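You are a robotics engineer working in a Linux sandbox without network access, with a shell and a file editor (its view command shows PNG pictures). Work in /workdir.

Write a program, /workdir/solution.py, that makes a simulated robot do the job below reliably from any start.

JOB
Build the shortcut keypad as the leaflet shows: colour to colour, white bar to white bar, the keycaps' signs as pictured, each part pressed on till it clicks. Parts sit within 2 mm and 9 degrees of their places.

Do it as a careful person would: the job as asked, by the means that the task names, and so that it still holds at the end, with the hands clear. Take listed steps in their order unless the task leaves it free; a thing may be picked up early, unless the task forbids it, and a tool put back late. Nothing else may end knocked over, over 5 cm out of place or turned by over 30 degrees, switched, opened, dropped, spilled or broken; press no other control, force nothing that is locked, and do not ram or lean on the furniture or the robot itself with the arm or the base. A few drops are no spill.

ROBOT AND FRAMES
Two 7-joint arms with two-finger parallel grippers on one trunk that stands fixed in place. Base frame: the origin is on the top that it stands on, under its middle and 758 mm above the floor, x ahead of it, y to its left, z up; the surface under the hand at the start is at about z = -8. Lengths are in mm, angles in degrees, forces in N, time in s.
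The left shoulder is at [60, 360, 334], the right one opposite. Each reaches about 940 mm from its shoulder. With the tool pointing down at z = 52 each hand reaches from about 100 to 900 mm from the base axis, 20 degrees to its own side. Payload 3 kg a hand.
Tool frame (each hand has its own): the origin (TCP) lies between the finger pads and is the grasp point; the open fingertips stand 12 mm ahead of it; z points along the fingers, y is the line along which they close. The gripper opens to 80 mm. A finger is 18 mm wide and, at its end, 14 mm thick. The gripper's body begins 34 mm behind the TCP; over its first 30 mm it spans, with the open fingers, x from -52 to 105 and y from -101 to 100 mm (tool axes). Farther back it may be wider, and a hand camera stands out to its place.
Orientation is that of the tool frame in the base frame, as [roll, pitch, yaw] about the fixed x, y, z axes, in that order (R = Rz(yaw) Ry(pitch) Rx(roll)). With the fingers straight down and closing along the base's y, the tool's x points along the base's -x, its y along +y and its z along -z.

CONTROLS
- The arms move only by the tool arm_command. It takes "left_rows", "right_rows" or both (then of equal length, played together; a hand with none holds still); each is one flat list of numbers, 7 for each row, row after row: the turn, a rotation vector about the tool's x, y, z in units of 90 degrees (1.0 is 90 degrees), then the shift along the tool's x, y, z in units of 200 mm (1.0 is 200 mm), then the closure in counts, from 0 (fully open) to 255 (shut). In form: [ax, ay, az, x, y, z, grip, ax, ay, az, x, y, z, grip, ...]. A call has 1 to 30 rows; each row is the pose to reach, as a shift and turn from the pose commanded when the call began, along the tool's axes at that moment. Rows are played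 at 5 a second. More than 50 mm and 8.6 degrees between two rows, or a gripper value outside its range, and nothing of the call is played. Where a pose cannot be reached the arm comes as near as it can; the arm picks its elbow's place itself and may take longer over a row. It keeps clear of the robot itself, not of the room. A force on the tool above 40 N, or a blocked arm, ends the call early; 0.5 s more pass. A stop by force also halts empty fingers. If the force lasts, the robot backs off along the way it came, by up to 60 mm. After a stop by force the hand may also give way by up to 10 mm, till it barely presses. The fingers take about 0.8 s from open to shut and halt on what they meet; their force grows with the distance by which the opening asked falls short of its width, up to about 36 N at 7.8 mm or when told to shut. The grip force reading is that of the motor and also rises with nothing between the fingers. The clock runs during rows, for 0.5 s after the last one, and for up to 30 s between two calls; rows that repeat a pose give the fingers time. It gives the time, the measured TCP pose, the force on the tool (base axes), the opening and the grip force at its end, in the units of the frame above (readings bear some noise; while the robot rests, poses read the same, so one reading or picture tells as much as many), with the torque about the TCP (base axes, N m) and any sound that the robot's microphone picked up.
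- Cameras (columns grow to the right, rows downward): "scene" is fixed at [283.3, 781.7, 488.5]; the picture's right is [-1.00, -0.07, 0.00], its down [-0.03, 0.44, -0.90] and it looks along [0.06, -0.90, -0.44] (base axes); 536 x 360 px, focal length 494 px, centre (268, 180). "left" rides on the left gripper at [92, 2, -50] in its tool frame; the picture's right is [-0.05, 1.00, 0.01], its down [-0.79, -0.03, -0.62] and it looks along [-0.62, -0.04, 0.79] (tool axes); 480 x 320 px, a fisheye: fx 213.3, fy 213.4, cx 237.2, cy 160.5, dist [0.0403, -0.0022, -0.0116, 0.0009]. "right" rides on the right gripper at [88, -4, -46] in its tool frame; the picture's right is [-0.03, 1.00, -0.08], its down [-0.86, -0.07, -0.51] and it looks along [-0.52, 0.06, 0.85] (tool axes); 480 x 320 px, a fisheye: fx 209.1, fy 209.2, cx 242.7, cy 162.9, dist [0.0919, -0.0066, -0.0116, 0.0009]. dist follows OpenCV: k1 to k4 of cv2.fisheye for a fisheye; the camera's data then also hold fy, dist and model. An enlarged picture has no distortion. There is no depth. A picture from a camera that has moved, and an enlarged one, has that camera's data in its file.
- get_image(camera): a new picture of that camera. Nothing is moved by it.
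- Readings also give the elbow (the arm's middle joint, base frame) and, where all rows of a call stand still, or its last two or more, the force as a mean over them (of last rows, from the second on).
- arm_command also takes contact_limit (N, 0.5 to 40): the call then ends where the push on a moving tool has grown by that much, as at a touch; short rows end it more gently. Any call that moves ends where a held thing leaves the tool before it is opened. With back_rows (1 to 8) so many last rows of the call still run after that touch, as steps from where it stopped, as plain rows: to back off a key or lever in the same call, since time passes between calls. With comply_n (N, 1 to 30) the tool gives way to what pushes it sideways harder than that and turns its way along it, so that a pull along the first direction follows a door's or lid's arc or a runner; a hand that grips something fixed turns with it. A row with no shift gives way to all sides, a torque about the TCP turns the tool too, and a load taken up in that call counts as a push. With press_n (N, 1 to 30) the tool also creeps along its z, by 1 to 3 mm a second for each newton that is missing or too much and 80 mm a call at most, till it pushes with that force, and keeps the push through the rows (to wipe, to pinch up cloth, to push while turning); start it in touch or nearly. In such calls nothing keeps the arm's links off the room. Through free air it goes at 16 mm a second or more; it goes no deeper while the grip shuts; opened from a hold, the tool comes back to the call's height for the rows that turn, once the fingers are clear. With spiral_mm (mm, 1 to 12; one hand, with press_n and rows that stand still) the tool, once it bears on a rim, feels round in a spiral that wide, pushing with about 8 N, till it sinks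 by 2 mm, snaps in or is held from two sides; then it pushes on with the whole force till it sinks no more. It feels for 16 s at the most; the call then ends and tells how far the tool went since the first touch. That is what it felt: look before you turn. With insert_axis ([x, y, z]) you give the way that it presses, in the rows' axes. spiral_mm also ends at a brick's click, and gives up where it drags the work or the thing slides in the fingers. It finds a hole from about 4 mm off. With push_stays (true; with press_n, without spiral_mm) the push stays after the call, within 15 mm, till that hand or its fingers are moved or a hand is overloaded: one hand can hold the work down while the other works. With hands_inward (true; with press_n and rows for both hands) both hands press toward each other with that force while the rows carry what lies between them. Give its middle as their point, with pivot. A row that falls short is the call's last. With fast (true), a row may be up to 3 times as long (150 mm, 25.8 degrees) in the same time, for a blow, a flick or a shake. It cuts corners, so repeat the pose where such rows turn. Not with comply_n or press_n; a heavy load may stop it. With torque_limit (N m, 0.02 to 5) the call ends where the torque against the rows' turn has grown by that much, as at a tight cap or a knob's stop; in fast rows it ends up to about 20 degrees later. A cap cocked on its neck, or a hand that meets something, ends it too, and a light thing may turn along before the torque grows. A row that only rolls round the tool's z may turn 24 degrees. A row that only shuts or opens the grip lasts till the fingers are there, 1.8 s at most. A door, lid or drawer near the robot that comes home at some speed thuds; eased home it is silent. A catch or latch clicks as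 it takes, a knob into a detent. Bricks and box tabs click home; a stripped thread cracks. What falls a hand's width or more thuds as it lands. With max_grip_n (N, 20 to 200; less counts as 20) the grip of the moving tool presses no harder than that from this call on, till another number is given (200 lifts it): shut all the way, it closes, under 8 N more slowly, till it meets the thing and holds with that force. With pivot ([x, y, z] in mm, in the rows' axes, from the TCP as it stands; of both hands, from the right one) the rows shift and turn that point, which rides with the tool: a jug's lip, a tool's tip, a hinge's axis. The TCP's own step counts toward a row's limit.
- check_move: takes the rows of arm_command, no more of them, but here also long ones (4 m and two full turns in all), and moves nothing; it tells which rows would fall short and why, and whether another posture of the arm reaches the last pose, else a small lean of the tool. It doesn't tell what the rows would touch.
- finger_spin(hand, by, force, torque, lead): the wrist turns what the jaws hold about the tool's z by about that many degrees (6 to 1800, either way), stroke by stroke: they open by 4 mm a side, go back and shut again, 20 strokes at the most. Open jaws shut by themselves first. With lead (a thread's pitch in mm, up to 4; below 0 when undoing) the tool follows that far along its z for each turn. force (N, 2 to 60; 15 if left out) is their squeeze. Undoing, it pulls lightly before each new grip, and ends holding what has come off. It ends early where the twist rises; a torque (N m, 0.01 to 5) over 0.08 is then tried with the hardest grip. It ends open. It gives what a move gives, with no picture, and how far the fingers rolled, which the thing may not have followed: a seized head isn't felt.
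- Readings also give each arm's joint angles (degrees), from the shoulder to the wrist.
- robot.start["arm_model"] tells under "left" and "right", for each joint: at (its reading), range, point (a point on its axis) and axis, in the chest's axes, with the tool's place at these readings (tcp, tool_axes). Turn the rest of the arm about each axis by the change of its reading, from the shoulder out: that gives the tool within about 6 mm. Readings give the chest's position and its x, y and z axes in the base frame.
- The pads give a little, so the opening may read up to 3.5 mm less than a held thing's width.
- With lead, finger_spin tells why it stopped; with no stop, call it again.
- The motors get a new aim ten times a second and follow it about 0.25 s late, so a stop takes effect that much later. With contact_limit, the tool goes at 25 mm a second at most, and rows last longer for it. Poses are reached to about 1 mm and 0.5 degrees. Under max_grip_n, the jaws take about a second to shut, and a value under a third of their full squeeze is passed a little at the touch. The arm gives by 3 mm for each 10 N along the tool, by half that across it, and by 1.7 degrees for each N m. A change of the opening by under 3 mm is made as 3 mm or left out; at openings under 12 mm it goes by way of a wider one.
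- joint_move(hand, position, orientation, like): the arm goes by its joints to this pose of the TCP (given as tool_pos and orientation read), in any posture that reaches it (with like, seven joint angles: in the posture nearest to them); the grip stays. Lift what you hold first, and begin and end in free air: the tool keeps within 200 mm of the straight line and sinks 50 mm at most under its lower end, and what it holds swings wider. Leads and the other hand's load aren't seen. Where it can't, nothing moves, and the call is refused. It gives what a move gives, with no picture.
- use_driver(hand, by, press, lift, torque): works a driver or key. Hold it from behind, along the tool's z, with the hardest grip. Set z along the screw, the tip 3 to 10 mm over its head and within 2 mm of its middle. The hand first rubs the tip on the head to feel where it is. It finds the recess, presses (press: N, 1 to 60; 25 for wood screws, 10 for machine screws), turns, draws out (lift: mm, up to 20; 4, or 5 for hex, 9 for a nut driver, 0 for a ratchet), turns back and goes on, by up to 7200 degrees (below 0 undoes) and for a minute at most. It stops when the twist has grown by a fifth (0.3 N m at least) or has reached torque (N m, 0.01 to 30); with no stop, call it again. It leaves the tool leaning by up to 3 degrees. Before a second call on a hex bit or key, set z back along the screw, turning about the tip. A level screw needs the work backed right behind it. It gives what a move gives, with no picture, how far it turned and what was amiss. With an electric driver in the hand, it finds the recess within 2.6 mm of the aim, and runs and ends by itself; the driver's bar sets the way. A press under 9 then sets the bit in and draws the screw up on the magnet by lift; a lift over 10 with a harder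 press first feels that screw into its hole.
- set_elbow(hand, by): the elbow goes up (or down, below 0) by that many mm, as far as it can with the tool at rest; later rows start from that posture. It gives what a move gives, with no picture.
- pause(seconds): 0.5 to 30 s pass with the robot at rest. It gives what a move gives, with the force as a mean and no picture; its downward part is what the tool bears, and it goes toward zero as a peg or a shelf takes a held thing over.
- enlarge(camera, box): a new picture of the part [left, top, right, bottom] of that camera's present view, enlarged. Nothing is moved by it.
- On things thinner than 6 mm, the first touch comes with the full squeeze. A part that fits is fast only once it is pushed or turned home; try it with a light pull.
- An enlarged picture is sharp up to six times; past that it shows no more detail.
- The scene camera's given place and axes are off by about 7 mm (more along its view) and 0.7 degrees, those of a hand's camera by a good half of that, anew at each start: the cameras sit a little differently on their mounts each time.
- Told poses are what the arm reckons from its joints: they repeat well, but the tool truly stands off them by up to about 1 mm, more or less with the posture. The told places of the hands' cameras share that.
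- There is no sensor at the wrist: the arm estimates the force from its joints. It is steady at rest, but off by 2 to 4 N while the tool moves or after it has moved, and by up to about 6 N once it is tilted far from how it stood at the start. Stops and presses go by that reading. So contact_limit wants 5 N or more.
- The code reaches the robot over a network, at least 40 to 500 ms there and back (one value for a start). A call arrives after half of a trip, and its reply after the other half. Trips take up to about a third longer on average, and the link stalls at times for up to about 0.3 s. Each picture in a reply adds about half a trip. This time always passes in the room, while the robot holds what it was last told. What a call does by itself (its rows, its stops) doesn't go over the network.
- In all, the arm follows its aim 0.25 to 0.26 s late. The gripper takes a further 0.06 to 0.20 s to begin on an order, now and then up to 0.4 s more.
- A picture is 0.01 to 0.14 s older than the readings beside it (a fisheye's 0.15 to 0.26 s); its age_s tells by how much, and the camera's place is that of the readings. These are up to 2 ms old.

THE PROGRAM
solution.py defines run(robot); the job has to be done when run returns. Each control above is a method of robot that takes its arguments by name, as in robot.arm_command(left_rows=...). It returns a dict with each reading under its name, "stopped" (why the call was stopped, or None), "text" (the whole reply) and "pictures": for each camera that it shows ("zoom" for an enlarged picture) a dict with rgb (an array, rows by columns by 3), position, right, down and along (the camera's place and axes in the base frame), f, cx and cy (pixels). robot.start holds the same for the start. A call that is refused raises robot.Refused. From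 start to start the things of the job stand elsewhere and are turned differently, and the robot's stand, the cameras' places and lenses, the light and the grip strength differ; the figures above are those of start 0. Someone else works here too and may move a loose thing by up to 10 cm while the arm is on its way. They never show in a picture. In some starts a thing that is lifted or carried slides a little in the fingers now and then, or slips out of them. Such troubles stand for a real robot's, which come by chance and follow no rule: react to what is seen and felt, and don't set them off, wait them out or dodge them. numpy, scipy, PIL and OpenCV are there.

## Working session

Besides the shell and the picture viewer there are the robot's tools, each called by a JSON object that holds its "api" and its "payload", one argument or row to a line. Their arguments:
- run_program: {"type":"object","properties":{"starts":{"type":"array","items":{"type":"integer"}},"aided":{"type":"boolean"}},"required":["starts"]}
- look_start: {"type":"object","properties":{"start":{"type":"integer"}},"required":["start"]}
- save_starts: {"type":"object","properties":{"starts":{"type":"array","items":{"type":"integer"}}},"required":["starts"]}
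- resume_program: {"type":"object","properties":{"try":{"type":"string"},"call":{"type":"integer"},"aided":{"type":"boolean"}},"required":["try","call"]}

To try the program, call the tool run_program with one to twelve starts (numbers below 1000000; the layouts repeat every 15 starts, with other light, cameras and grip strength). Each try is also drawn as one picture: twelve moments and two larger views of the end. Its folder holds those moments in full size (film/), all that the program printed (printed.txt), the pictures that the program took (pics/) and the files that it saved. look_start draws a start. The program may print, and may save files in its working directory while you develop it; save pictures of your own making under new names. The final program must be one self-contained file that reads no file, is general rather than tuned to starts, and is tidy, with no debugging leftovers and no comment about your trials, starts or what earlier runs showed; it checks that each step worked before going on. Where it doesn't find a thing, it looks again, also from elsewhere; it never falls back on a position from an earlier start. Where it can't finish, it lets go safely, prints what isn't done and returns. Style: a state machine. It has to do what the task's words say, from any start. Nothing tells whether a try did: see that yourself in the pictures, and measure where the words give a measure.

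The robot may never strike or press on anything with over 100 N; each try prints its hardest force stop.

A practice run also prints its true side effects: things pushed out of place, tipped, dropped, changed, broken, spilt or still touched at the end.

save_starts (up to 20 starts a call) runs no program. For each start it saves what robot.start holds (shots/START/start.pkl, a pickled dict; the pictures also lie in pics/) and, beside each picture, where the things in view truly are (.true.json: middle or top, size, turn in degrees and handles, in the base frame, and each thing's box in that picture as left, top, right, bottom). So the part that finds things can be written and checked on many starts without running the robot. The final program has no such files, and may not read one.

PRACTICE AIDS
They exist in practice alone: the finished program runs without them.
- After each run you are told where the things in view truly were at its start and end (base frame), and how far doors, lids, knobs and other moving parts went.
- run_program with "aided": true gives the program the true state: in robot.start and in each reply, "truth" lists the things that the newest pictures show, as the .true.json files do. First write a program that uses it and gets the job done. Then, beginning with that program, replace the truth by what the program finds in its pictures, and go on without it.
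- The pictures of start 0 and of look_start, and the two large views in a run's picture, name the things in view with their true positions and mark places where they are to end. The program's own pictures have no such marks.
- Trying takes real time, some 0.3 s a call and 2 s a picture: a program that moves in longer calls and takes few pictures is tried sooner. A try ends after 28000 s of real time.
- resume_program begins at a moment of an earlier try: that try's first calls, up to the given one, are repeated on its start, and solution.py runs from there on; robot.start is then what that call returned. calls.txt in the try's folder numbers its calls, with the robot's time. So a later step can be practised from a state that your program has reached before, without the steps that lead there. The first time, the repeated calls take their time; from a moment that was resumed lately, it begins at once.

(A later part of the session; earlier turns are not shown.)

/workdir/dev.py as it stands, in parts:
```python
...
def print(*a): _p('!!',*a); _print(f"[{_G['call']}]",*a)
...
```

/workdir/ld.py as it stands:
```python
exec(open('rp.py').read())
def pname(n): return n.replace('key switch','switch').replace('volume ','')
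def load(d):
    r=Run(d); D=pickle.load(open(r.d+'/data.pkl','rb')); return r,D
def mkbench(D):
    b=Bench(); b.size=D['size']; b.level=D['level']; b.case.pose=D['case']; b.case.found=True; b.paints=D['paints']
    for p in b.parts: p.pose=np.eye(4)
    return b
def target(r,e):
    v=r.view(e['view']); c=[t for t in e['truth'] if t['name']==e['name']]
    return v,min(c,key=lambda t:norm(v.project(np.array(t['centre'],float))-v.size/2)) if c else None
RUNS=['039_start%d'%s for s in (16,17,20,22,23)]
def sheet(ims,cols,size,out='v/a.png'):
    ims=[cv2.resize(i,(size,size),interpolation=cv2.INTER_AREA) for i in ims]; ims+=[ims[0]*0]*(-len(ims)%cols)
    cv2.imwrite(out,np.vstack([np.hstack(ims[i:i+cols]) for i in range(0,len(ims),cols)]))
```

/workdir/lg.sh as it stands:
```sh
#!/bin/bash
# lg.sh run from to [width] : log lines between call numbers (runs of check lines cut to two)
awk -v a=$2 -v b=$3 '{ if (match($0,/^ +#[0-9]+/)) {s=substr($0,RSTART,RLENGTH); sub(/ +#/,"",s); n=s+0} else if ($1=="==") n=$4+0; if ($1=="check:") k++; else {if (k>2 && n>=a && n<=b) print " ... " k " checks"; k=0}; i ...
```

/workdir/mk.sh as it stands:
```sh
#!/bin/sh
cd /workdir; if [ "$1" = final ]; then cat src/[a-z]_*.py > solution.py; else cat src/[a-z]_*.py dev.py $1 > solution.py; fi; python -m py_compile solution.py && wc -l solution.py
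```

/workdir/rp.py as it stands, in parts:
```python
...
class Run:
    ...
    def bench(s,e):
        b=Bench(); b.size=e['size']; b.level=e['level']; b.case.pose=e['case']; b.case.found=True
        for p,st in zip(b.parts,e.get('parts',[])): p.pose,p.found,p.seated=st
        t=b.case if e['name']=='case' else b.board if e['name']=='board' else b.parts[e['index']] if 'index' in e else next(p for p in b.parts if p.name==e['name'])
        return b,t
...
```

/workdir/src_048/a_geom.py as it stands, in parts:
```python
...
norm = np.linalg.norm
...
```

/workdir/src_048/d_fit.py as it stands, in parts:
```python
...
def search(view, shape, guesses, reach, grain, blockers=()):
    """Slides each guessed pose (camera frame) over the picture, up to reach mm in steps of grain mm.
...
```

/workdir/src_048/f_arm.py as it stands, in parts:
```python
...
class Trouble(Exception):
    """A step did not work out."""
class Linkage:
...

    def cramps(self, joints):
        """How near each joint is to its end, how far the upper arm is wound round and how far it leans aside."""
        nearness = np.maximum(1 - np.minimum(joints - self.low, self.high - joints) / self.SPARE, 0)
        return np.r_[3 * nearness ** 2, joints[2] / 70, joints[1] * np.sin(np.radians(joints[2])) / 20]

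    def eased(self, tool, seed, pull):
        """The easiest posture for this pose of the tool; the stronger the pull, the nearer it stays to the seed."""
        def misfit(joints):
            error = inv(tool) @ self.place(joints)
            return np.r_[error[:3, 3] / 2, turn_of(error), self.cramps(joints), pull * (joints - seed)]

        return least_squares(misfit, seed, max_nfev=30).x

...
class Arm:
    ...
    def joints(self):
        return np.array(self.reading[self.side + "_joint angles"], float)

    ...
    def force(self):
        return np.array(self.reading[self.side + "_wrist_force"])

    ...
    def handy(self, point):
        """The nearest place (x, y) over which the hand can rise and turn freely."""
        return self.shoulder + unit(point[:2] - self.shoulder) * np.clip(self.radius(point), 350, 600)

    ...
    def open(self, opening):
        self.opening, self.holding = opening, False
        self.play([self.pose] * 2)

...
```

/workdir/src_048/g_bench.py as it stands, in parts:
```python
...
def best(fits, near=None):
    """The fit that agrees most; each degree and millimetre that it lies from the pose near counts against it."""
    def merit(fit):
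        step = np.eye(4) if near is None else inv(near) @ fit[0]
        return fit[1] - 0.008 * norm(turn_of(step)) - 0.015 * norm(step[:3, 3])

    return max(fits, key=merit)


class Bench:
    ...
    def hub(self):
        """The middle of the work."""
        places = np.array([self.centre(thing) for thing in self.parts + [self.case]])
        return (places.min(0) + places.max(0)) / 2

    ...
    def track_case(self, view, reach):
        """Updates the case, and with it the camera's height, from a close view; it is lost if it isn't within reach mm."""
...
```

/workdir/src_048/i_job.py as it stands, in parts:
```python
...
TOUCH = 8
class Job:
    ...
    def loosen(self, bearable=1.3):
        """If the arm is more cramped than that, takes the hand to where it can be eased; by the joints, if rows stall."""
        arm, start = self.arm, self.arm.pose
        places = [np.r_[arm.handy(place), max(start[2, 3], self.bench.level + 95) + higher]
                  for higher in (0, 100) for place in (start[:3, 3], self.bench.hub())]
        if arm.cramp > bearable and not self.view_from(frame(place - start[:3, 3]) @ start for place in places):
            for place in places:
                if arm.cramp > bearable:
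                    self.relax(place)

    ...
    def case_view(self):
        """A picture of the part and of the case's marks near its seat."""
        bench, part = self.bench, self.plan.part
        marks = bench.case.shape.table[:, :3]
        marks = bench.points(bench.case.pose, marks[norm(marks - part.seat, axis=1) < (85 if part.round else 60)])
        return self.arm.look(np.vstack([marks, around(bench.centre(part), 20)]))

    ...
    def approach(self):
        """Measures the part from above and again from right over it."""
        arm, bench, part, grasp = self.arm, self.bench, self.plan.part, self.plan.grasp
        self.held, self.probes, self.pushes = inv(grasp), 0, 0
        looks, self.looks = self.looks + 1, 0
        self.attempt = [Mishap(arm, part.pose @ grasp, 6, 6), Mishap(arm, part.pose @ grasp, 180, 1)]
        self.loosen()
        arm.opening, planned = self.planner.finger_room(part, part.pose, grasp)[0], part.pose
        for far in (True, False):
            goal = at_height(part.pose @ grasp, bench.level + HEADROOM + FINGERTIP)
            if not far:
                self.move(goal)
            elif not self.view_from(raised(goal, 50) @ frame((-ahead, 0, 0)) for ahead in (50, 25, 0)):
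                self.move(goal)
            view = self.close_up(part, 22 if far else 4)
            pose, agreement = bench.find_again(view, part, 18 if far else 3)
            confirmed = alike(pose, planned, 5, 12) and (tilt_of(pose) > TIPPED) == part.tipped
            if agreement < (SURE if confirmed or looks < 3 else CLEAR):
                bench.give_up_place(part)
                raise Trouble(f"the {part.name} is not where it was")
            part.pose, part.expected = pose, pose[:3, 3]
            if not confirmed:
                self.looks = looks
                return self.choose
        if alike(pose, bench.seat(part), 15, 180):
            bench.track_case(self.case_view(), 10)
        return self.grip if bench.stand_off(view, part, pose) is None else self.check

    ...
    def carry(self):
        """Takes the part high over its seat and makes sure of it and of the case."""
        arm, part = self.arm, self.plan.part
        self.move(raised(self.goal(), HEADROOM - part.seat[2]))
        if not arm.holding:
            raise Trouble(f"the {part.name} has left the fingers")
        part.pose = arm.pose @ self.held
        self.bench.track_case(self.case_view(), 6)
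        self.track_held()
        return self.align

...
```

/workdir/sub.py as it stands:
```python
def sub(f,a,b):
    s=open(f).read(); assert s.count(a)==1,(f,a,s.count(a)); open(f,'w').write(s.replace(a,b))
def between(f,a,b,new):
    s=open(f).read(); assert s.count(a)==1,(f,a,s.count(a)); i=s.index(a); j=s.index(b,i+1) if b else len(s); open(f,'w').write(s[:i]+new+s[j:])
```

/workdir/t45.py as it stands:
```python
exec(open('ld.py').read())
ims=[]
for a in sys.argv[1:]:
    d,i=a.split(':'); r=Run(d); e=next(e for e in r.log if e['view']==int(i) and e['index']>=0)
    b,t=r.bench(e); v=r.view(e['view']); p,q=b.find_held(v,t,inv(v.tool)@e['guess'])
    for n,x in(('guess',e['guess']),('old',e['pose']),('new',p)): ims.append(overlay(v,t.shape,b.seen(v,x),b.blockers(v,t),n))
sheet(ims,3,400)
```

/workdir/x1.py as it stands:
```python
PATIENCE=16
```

```bash
cd /workdir && grep -E "CAL|TOUCH|display q" runs/048_start124/log.txt | sed 's/  */ /g' | cut -c1-160 | grep -vE "q=0\.[0-4]" ; python t45.py 048_start124:30 048_start124:28 045_start110:28
```

```text
 CAL 6 [ 1.91 -3.7 -0.81][0.6 0. 0. ] 0.9926830405858145 20.330580730823318
 TOUCH -0.73 19.6
 find_loose v19 display q=0.80 [ 345.71 -248.57 23.17][ 0. 0. 92.4] d [-6.86 1.16 0. ][ 0. 0. 92.4] hue 0.00 tilt 0 under 3.6
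 find_loose v27 display q=0.97 [ 346.58 -249.05 23.18][ 0. 0. 92.1] d [-0.51 -0.85 0.01][ 0. 0. -0.3] hue 0.00 tilt 0 under 3.6
 find_loose v28 display q=0.98 [ 345.96 -249.2 23.18][ 0. 0. 92.] d [-0.13 0.63 0.01][ 0. 0. -0.1] hue 0.00 tilt 0 under 3.6
 find_held v30 display q=0.62 [249.18 129.06 47.1 ][ 2.1 -0.5 -29.2] d [-0.92 4.37 3.09][ 2.4 0. -0.1] hue 0.15 tilt 2 under 27.4
 find_held v32 display q=0.59 [247.63 124.84 21.9 ][ 0.1 0.6 -30.5] d [-0.24 -0.41 0.2 ][ 0. 0.8 -0.8] hue 0.00 tilt 1 under 2.2
 find_held v34 display q=0.58 [248.38 125.8 21.89][ 0.9 0.4 -29.3] d [-0.1 0.46 0.65][ 0.8 0.5 -0.1] hue 0.00 tilt 1 under 2.2
 find_held v36 display q=0.62 [248.89 125.41 22.01][ 1.6 -0.1 -29.4] d [-0.05 0.81 0.2 ][ 1.5 0.1 -0.1] hue 0.00 tilt 2 under 2.3
 find_held v38 display q=0.59 [247.18 125.04 21.82][ 0. 0. -28.2] d [-0.13 -0.19 0.27][ 0.1 -0.2 1.2] hue 0.00 tilt 0 under 2.2
 find_held v40 display q=0.59 [247.56 124.99 21.86][ -0.3 -0.2 -29. ] d [ 0.05 -0.02 0.11][-0.1 -0.2 0.4] hue 0.00 tilt 0 under 2.2
 find_held v42 display q=0.58 [247.48 125.14 22.02][ -0.3 -0.3 -29.2] d [-0.04 0.1 0.06][ 0.1 -0.2 0.3] hue 0.00 tilt 0 under 2.4
 find_loose v43 display q=0.92 [ 249.75 -246.23 23.18][ 0. 0. -44.8] d [ 0.77 -4.96 -3.18][ 0.1 -1.1 -0.8] hue 0.00 tilt 0 under 3.6
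 find_loose v44 display q=0.93 [ 249.06 -246.77 23.17][ 0. 0. -44.7] d [-0.11 -0.87 -0.01][0. 0. 0.] hue 0.00 tilt 0 under 3.6
 find_loose v45 display q=0.93 [ 248.97 -247.27 23.18][ 0. 0. -44.9] d [ 0.28 -0.42 0.01][ 0. 0. -0.1] hue 0.00 tilt 0 under 3.6
 find_held v47 display q=0.51 [247.71 124.91 45.11][ 1. 0.1 -29.5] d [-0.28 -0.4 0.6 ][ 1. 0.2 -0.2] hue 0.15 tilt 1 under 25.4
 find_held v49 display q=0.54 [249.04 124.64 20.98][ 0.1 0.2 -30.2] d [-0.09 0.27 0.2 ][-0. 0.5 -0.7] hue 0.00 tilt 0 under 1.3
 settle v51 display q=0.94 [248.73 125.99 13.95][ -0. -0. -29.3] d [-0.06 0.39 0.36][-0. -0. 0.2] hue 0.00 tilt 0 under -5.6
 settle v51 display q=0.63 [248.37 125.33 14.1 ][ 0. -0. -29.3] d [-0.05 -0.36 -0.29][ 0. -0. 0.2] hue 0.00 tilt 0 under -5.5
 settle v51 display q=0.63 [248.37 125.33 14.1 ][ 0. -0. -29.3] d [-0.05 -0.36 -1.09][ 0. -0. 0.2] hue 0.00 tilt 0 under -5.5
```

View /workdir/v/a.png

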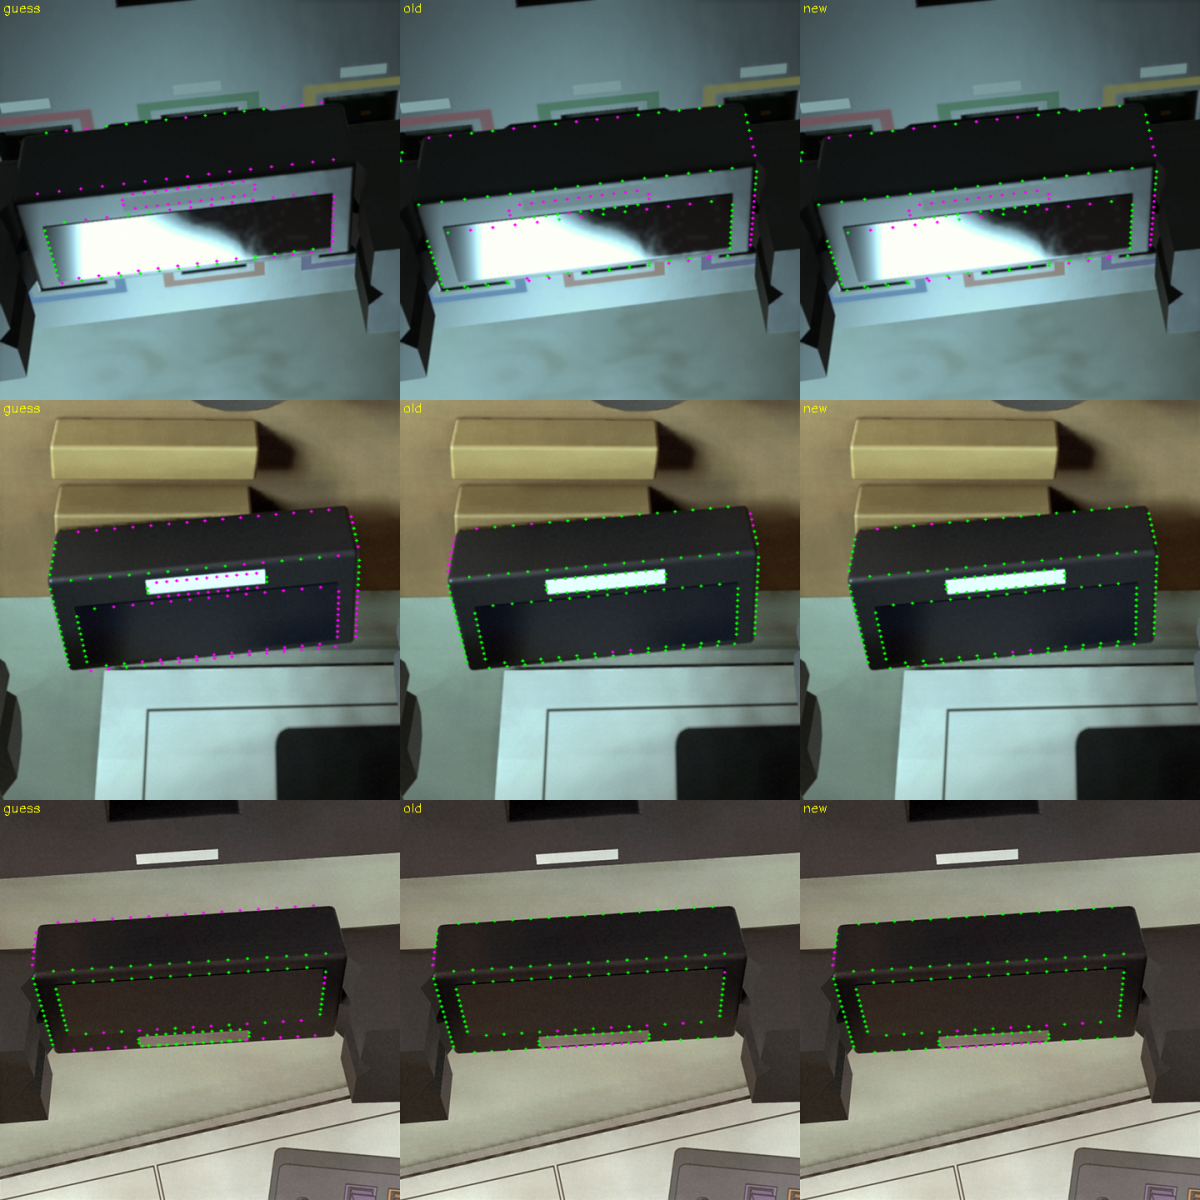

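```bash
cd /workdir && ./lg.sh 048_start118 76 125 150 | grep -E "==|PLAN|joint_move|\] *$|check " | grep -vE "find|settle|CENTRE|STAND|== (grip|insert|press|align|check)" | head -40;  ./lg.sh 048_start118 176 200 150 | grep -vE "find|settle|CENTRE|STAND" | head -14; echo; ./lg.sh 048_start121 552 640 200 | grep -vE "find|settle|CENTRE|STAND|PART|^ #[0-9]+ [23]r" | sed 's/(right hand): the arm was blocked//; s/; the commanded pose is now the//' | head -70
```

```text
 #78 10r [387.3, -145.2, 111.8] Fz 2.6 gap 50.0 [ 70 26 -11 120 -11 28 71]
 #81 6r [339.1, -147.0, 50.7] Fz 1.3 gap 50.0 [ 75 32 -12 123 -13 21 79]
== carry call 88 t=127 real=170 left display
 #90 16r [301.2, 168.3, 61.8] Fz 1.2 gap 40.3 [-13 14 26 166 -76 -6 3]
 #102 4r [300.3, 169.3, 28.7] Fz 19.6 gap 40.3 ['heard: snap'] 
== approach call 107 t=152 real=203 left yellow switch
 PLAN cost 1.0 left yaw 0 rest None grasp 0/12 twist -57 radius 463 hand 24 fingers [19.42 3.07]
 check (row 8: joint 5, 6 at its end; short by 22.0 mm and 7.0 degrees; another posture of the arm reaches the last pose)
 check (row 7: joint 5, 6 at its end; short by 8.0 mm and 3.0 degrees; another posture of the arm reaches the last pose)
 #112 13r [334.1, -13.6, 49.6] Fz 2.8 gap 19.4 [ 84 43 -31 108 -163 -33 70]
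 #113 joint_move [ 84 43 -31 108 -163 -32 70] [130.0, 98.9, 517.0] 
 #116 6r [334.0, -14.4, 50.9] Fz 1.5 gap 19.4 [ 84 43 -32 108 -163 -33 71]
 #117 joint_move [ 84 43 -32 108 -163 -33 71] [129.1, 99.0, 516.9] 
 #176 3r [239.8, -87.7, 58.4] Fz 0.8 gap 24.5 
== approach call 176 t=210 real=261 left yellow switch
 PLAN cost 0.1 left yaw 0 rest None grasp 0/0 twist 113 radius 483 hand 99 fingers [24.42 5.81]
 check (row 1: joint 5, 6 at its end; short by 18.0 mm and 1.0 degrees; another posture of the arm reaches the last pose)
 #180 7r [268.0, 3.6, 109.1] Fz -0.1 gap 24.5 [ 109 32 -53 126 -150 -30 36]
 #181 joint_move [ 63 4 -5 156 -37 16 -88] [114.0, 270.0, 643.0] 
 #184 26r [289.4, -89.4, 100.8] Fz 0.5 gap 24.5 [ 75 17 -11 137 7 26 58]
 #187 6r [237.6, -88.4, 51.8] Fz 1.3 gap 24.5 [ 77 22 -8 140 10 19 61]
== grip call 188 t=226 real=274 left yellow switch
 #190 3r [239.0, -87.7, 52.3] Fz 1.9 gap 24.5 
 #191 10r {'contact_limit': 8} [238.8, -87.9, 35.4] Fz 0.9 gap 24.5 
 #192 2r [238.7, -88.0, 35.5] Fz 0.9 gap 14.4 
 #193 3r [238.8, -87.7, 59.2] Fz -1.0 gap 14.4 
== carry call 193 t=234 real=281 left yellow switch

== recover call 552 t=779 real=783 right orange keycap
== survey call 553 t=783 real=784 right orange keycap
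 check (row 4: the arm would meet the robot's body; short by 9.0 mm and 6.0 degrees; another posture of t
 check (row 10: joint 5, 6 at its end; short by 17.0 mm and 8.0 degrees; another posture of the arm 
 ... 11 checks
 #567 25r [333.0, -380.2, 87.0] Fz 0.3 gap 79.6 ["stopped in row 6  (arm near the robot's body) "] 
!! Setback in survey: stopped in row 6  (arm near the robot's body) measured one
== recover call 567 t=788 real=789 right orange keycap
== survey call 568 t=790 real=789 right orange keycap
 check (row 1: joint 4 at its end; short by 4.0 mm and 2.0 degrees; another posture of the ar
 check (row 1: the arm would meet the robot's body; short by 11.0 mm and 5.0 degrees; another posture of the arm rea
 ... 3 checks
 #574 20r [439.4, -393.0, 290.0] Fz 0.7 gap 79.6 
== approach call 581 t=797 real=822 right orange keycap
 PLAN cost 1.1 right yaw 180 rest None grasp 0/12 twist 128 radius 226 hand 99 fingers [26.25 99. ]
 check (row 13: the arm would meet the robot's body; short by 3.0 mm and 2.0 degrees; another posture of the arm reaches the last p
 check (row 14: the arm would meet the robot's body; short by 7.0 mm and 5.0 degrees; another posture of the arm reaches the last pose)
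 ... 4 checks
 #587 30r [284.9, -331.8, 47.4] Fz 1.0 gap 26.5 [ -20 8 17 164 -157 5 -26]
 #588 4r [284.3, -332.5, 47.0] Fz 1.0 gap 26.5 
 #589 joint_move [ -47 10 38 166 -146 7 -45] [177.2, -412.0, 634.1] 
 #592 4r [286.1, -331.4, 47.3] Fz -0.5 gap 26.5 
== grip call 593 t=833 real=836 right orange keycap
 #597 10r {'contact_limit': 8} [285.2, -332.0, 28.3] Fz 1.4 gap 26.5 
 #599 4r [284.7, -331.8, 55.2] Fz -0.3 gap 16.0 
== carry call 599 t=842 real=842 right orange keycap
 #601 23r [292.0, -290.0, 53.1] Fz 0.5 gap 16.0 ["stopped in row 8  (arm near the robot's body) "] [-26 3 30 171 -96 12 -28]
!! Setback in carry: stopped in row 8  (arm near the robot's body) measured one
== recover call 601 t=845 real=845 right orange keycap
== set_down call 602 t=846 real=846 right orange keycap
 #604 8r [347.1, -420.1, 45.1] Fz 2.7 gap 16.0 [ -39 12 14 161 -114 7 -47]
 #605 10r {'contact_limit': 8} [347.4, -419.6, 28.4] Fz 3.1 gap 16.0 [ -40 16 16 158 -120 9 -40]
 #607 4r [347.8, -419.6, 55.9] Fz -1.4 gap 25.8 
== approach call 607 t=855 real=852 right orange keycap
 PLAN cost 0.0 right yaw 180 rest None grasp -37/0 twist 64 radius 289 hand 99 fingers [32.36 99. ]
 #610 8r [336.5, -366.8, 97.7] Fz 0.4 gap 32.0 [ 56 22 -69 152 -133 -28 27]
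 #611 joint_move [ 46 17 -57 149 -146 -25 41] [202.9, -311.0, 623.0] 
 #614 6r [344.3, -415.5, 47.2] Fz 3.8 gap 32.0 [ 17 24 -39 148 -131 -20 15]
== grip call 615 t=864 real=858 right orange keycap
 check (row 13: joint 6, 7 at its end; short by 8.0 mm and 4.0 degrees; another posture of the arm reaches the last pose)
 check (row 17: joint 6, 7 at its end; short by 2.0 mm and 8.0 degrees; another posture of the arm reaches the last 
 ... 16 checks
!! Setback in grip: the orange keycap can't be carried there with this grasp
== recover call 631 t=864 real=863 right orange keycap
== approach call 632 t=870 real=864 right orange keycap
 PLAN cost 0.0 right yaw 0 rest None grasp 37/0 twist -43 radius 289 hand 99 fingers [32.36 99. ]
 check (row 14: joint 6, 7 at its end; short by 7.0 mm and 8.0 degrees; another posture of the arm reaches the last pose)
 check (row 14: joint 6, 7 at its end; short by 2.0 mm and 3.0 degrees; another posture of the arm reaches the last pose)
 #637 17r [344.2, -415.7, 97.8] Fz -0.8 gap 32.0 [ 49 28 -73 151 -124 -33 116]
 #638 joint_move [ 49 28 -73 151 -124 -33 115] [230.1, -283.0, 602.1] 
```

```bash
cd /workdir && cat > t51.py <<'E'
import re,glob,sys,numpy as np
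A=[]
for d in sorted(glob.glob('runs/'+sys.argv[1]+'_start*')):
    last=None; out=[]
    for l in open(d+'/log.txt'):
        m=re.search(r'#(\d+) .*?\[ *((?:-?\d+ +){6}-?\d+)\]',l)
        if not m: continue
        j=np.array(m[2].split(),int); A.append(j)
        if abs(j[4])>115 and j[5]<0 and last is not None and not(abs(last[4])>115 and last[5]<0): out.append(f'#{m[1]} {last[3:6]}->{j[3:6]}')
        last=j
    if out: print(d[5:],*out)
A=np.array(A); print(len(A)); print(np.histogram2d(A[:,5],abs(A[:,4]),[[-40,-20,-10,-3,3,10,20,40,180],[0,30,60,90,115,140,170]])[0].astype(int))
E
python t51.py '04[578]'
```

```text
047_start118 #118 [164 120  21]->[132 118 -26]
048_start118 #112 [166 -76  -6]->[ 108 -163  -33]
048_start121 #610 [ 158 -120    9]->[ 152 -133  -28] #649 [ 152 -114  -24]->[ 147 -130  -20]
2119
[[  0   0   0   2   5  13]
 [  0   0   0   0   3   0]
 [  4   0   3   0   0   0]
 [ 29  22   9   0   0   0]
 [200 145  63   1   7   6]
 [368  65  34   4   0   0]
 [722 123  38   3   2   0]
 [202  29  15   2   0   0]]
```

```bash
cd /workdir && cat > e.py <<'E'
from sub import *
g="src/g_bench.py"; j="src/i_job.py"; f="src/f_arm.py"
sub(g,"each degree and millimetre that it lies from the pose near counts against it.","lying far from the pose near counts against it.")
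sub(g,"0.015 * norm(step[:3, 3])","0.008 * norm(step[:3, 3]) ** 2")
between(f,"    def cramps(self, joints):","    def eased",'''    def cramps(self, joints):
        """How near each joint is to its end, how far the upper arm is wound round and leans aside,
        and how far the wrist is wound round and bent back."""
        nearness = np.maximum(1 - np.minimum(joints - self.low, self.high - joints) / self.SPARE, 0)
        return np.r_[3 * nearness ** 2, joints[2] / 70, joints[1] * np.sin(np.radians(joints[2])) / 20,
                     max(abs(joints[4]) - 100, 0) / 25, min(joints[5], 0) / 8]

''')
sub(j,'''        places = [np.r_[arm.handy(place), max(start[2, 3], self.bench.level + 95) + higher]
                  for higher in (0, 100) for place in (start[:3, 3], self.bench.hub())]''',
'''        places = [np.r_[arm.handy(place), max(start[2, 3], self.bench.level + 95) + higher]
                  for higher in (0, 100, -40) for place in (start[:3, 3], self.bench.hub())]''')
sub(j,'''        self.loosen()
        arm.opening, planned =''','''        arm.opening, planned =''')
sub(j,'''        for far in (True, False):
''','''        for far in (True, False):
            self.loosen(1.3 if far else 3)
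''')
sub(j,'''            part.pose = arm.pose @ self.held
            self.bench.track_case(self.case_view(), 3)''','''            if arm.force[2] > TOUCH - 1.5:
                raise Trouble(f"the {part.name} touches too early")
            part.pose = arm.pose @ self.held
            self.bench.track_case(self.case_view(), 3)''')
E
python e.py && cat > t52.py <<'E'
import re,glob,sys,numpy as np
exec(open('ld.py').read())
import types
st=pickle.load(open('shots/0/start.pkl','rb')); L=Arm(types.SimpleNamespace(start=st),'left').linkage
F=[];C=[]
for d in sorted(glob.glob('runs/04[578]_start*')):
    s=''
    for l in open(d+'/log.txt'):
        if l.startswith('=='): s=l.split()[1]
        m=re.search(r'#(\d+) .* F \[.*?, .*?, (.*?)\]',l)
        if m and s=='align':
            F.append(float(m[2]))
            if F[-1]>4.5 and '124' not in d: print(d,l[:90])
        m=re.search(r'#(\d+) .*?\[ *((?:-?\d+ +){6}-?\d+)\]',l)
        if m and s=='approach': C.append(norm(L.cramps(np.array(m[2].split(),float))))
print(len(F),np.percentile(F,[1,50,90,97])); print(np.percentile(C,[50,80,90,95,98,99]))
E
python t52.py; python t44.py '048' | sed 's/  */ /g'
```

```text
1549 [-2.6  0.2  1.7  2.6]
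[0.29 0.92 1.87 2.53 3.37 3.9 ]
49
048_start124 v30 display old q0.62 [-0.92 4.37 3.09][ 2.4 0. -0.1] new q0.54 [-0.16 -1.71 -0.15][ 0.4 -0.1 0. ]
```

```bash
cd /workdir && ./mk.sh x1.py
```

```text
2086 solution.py
```

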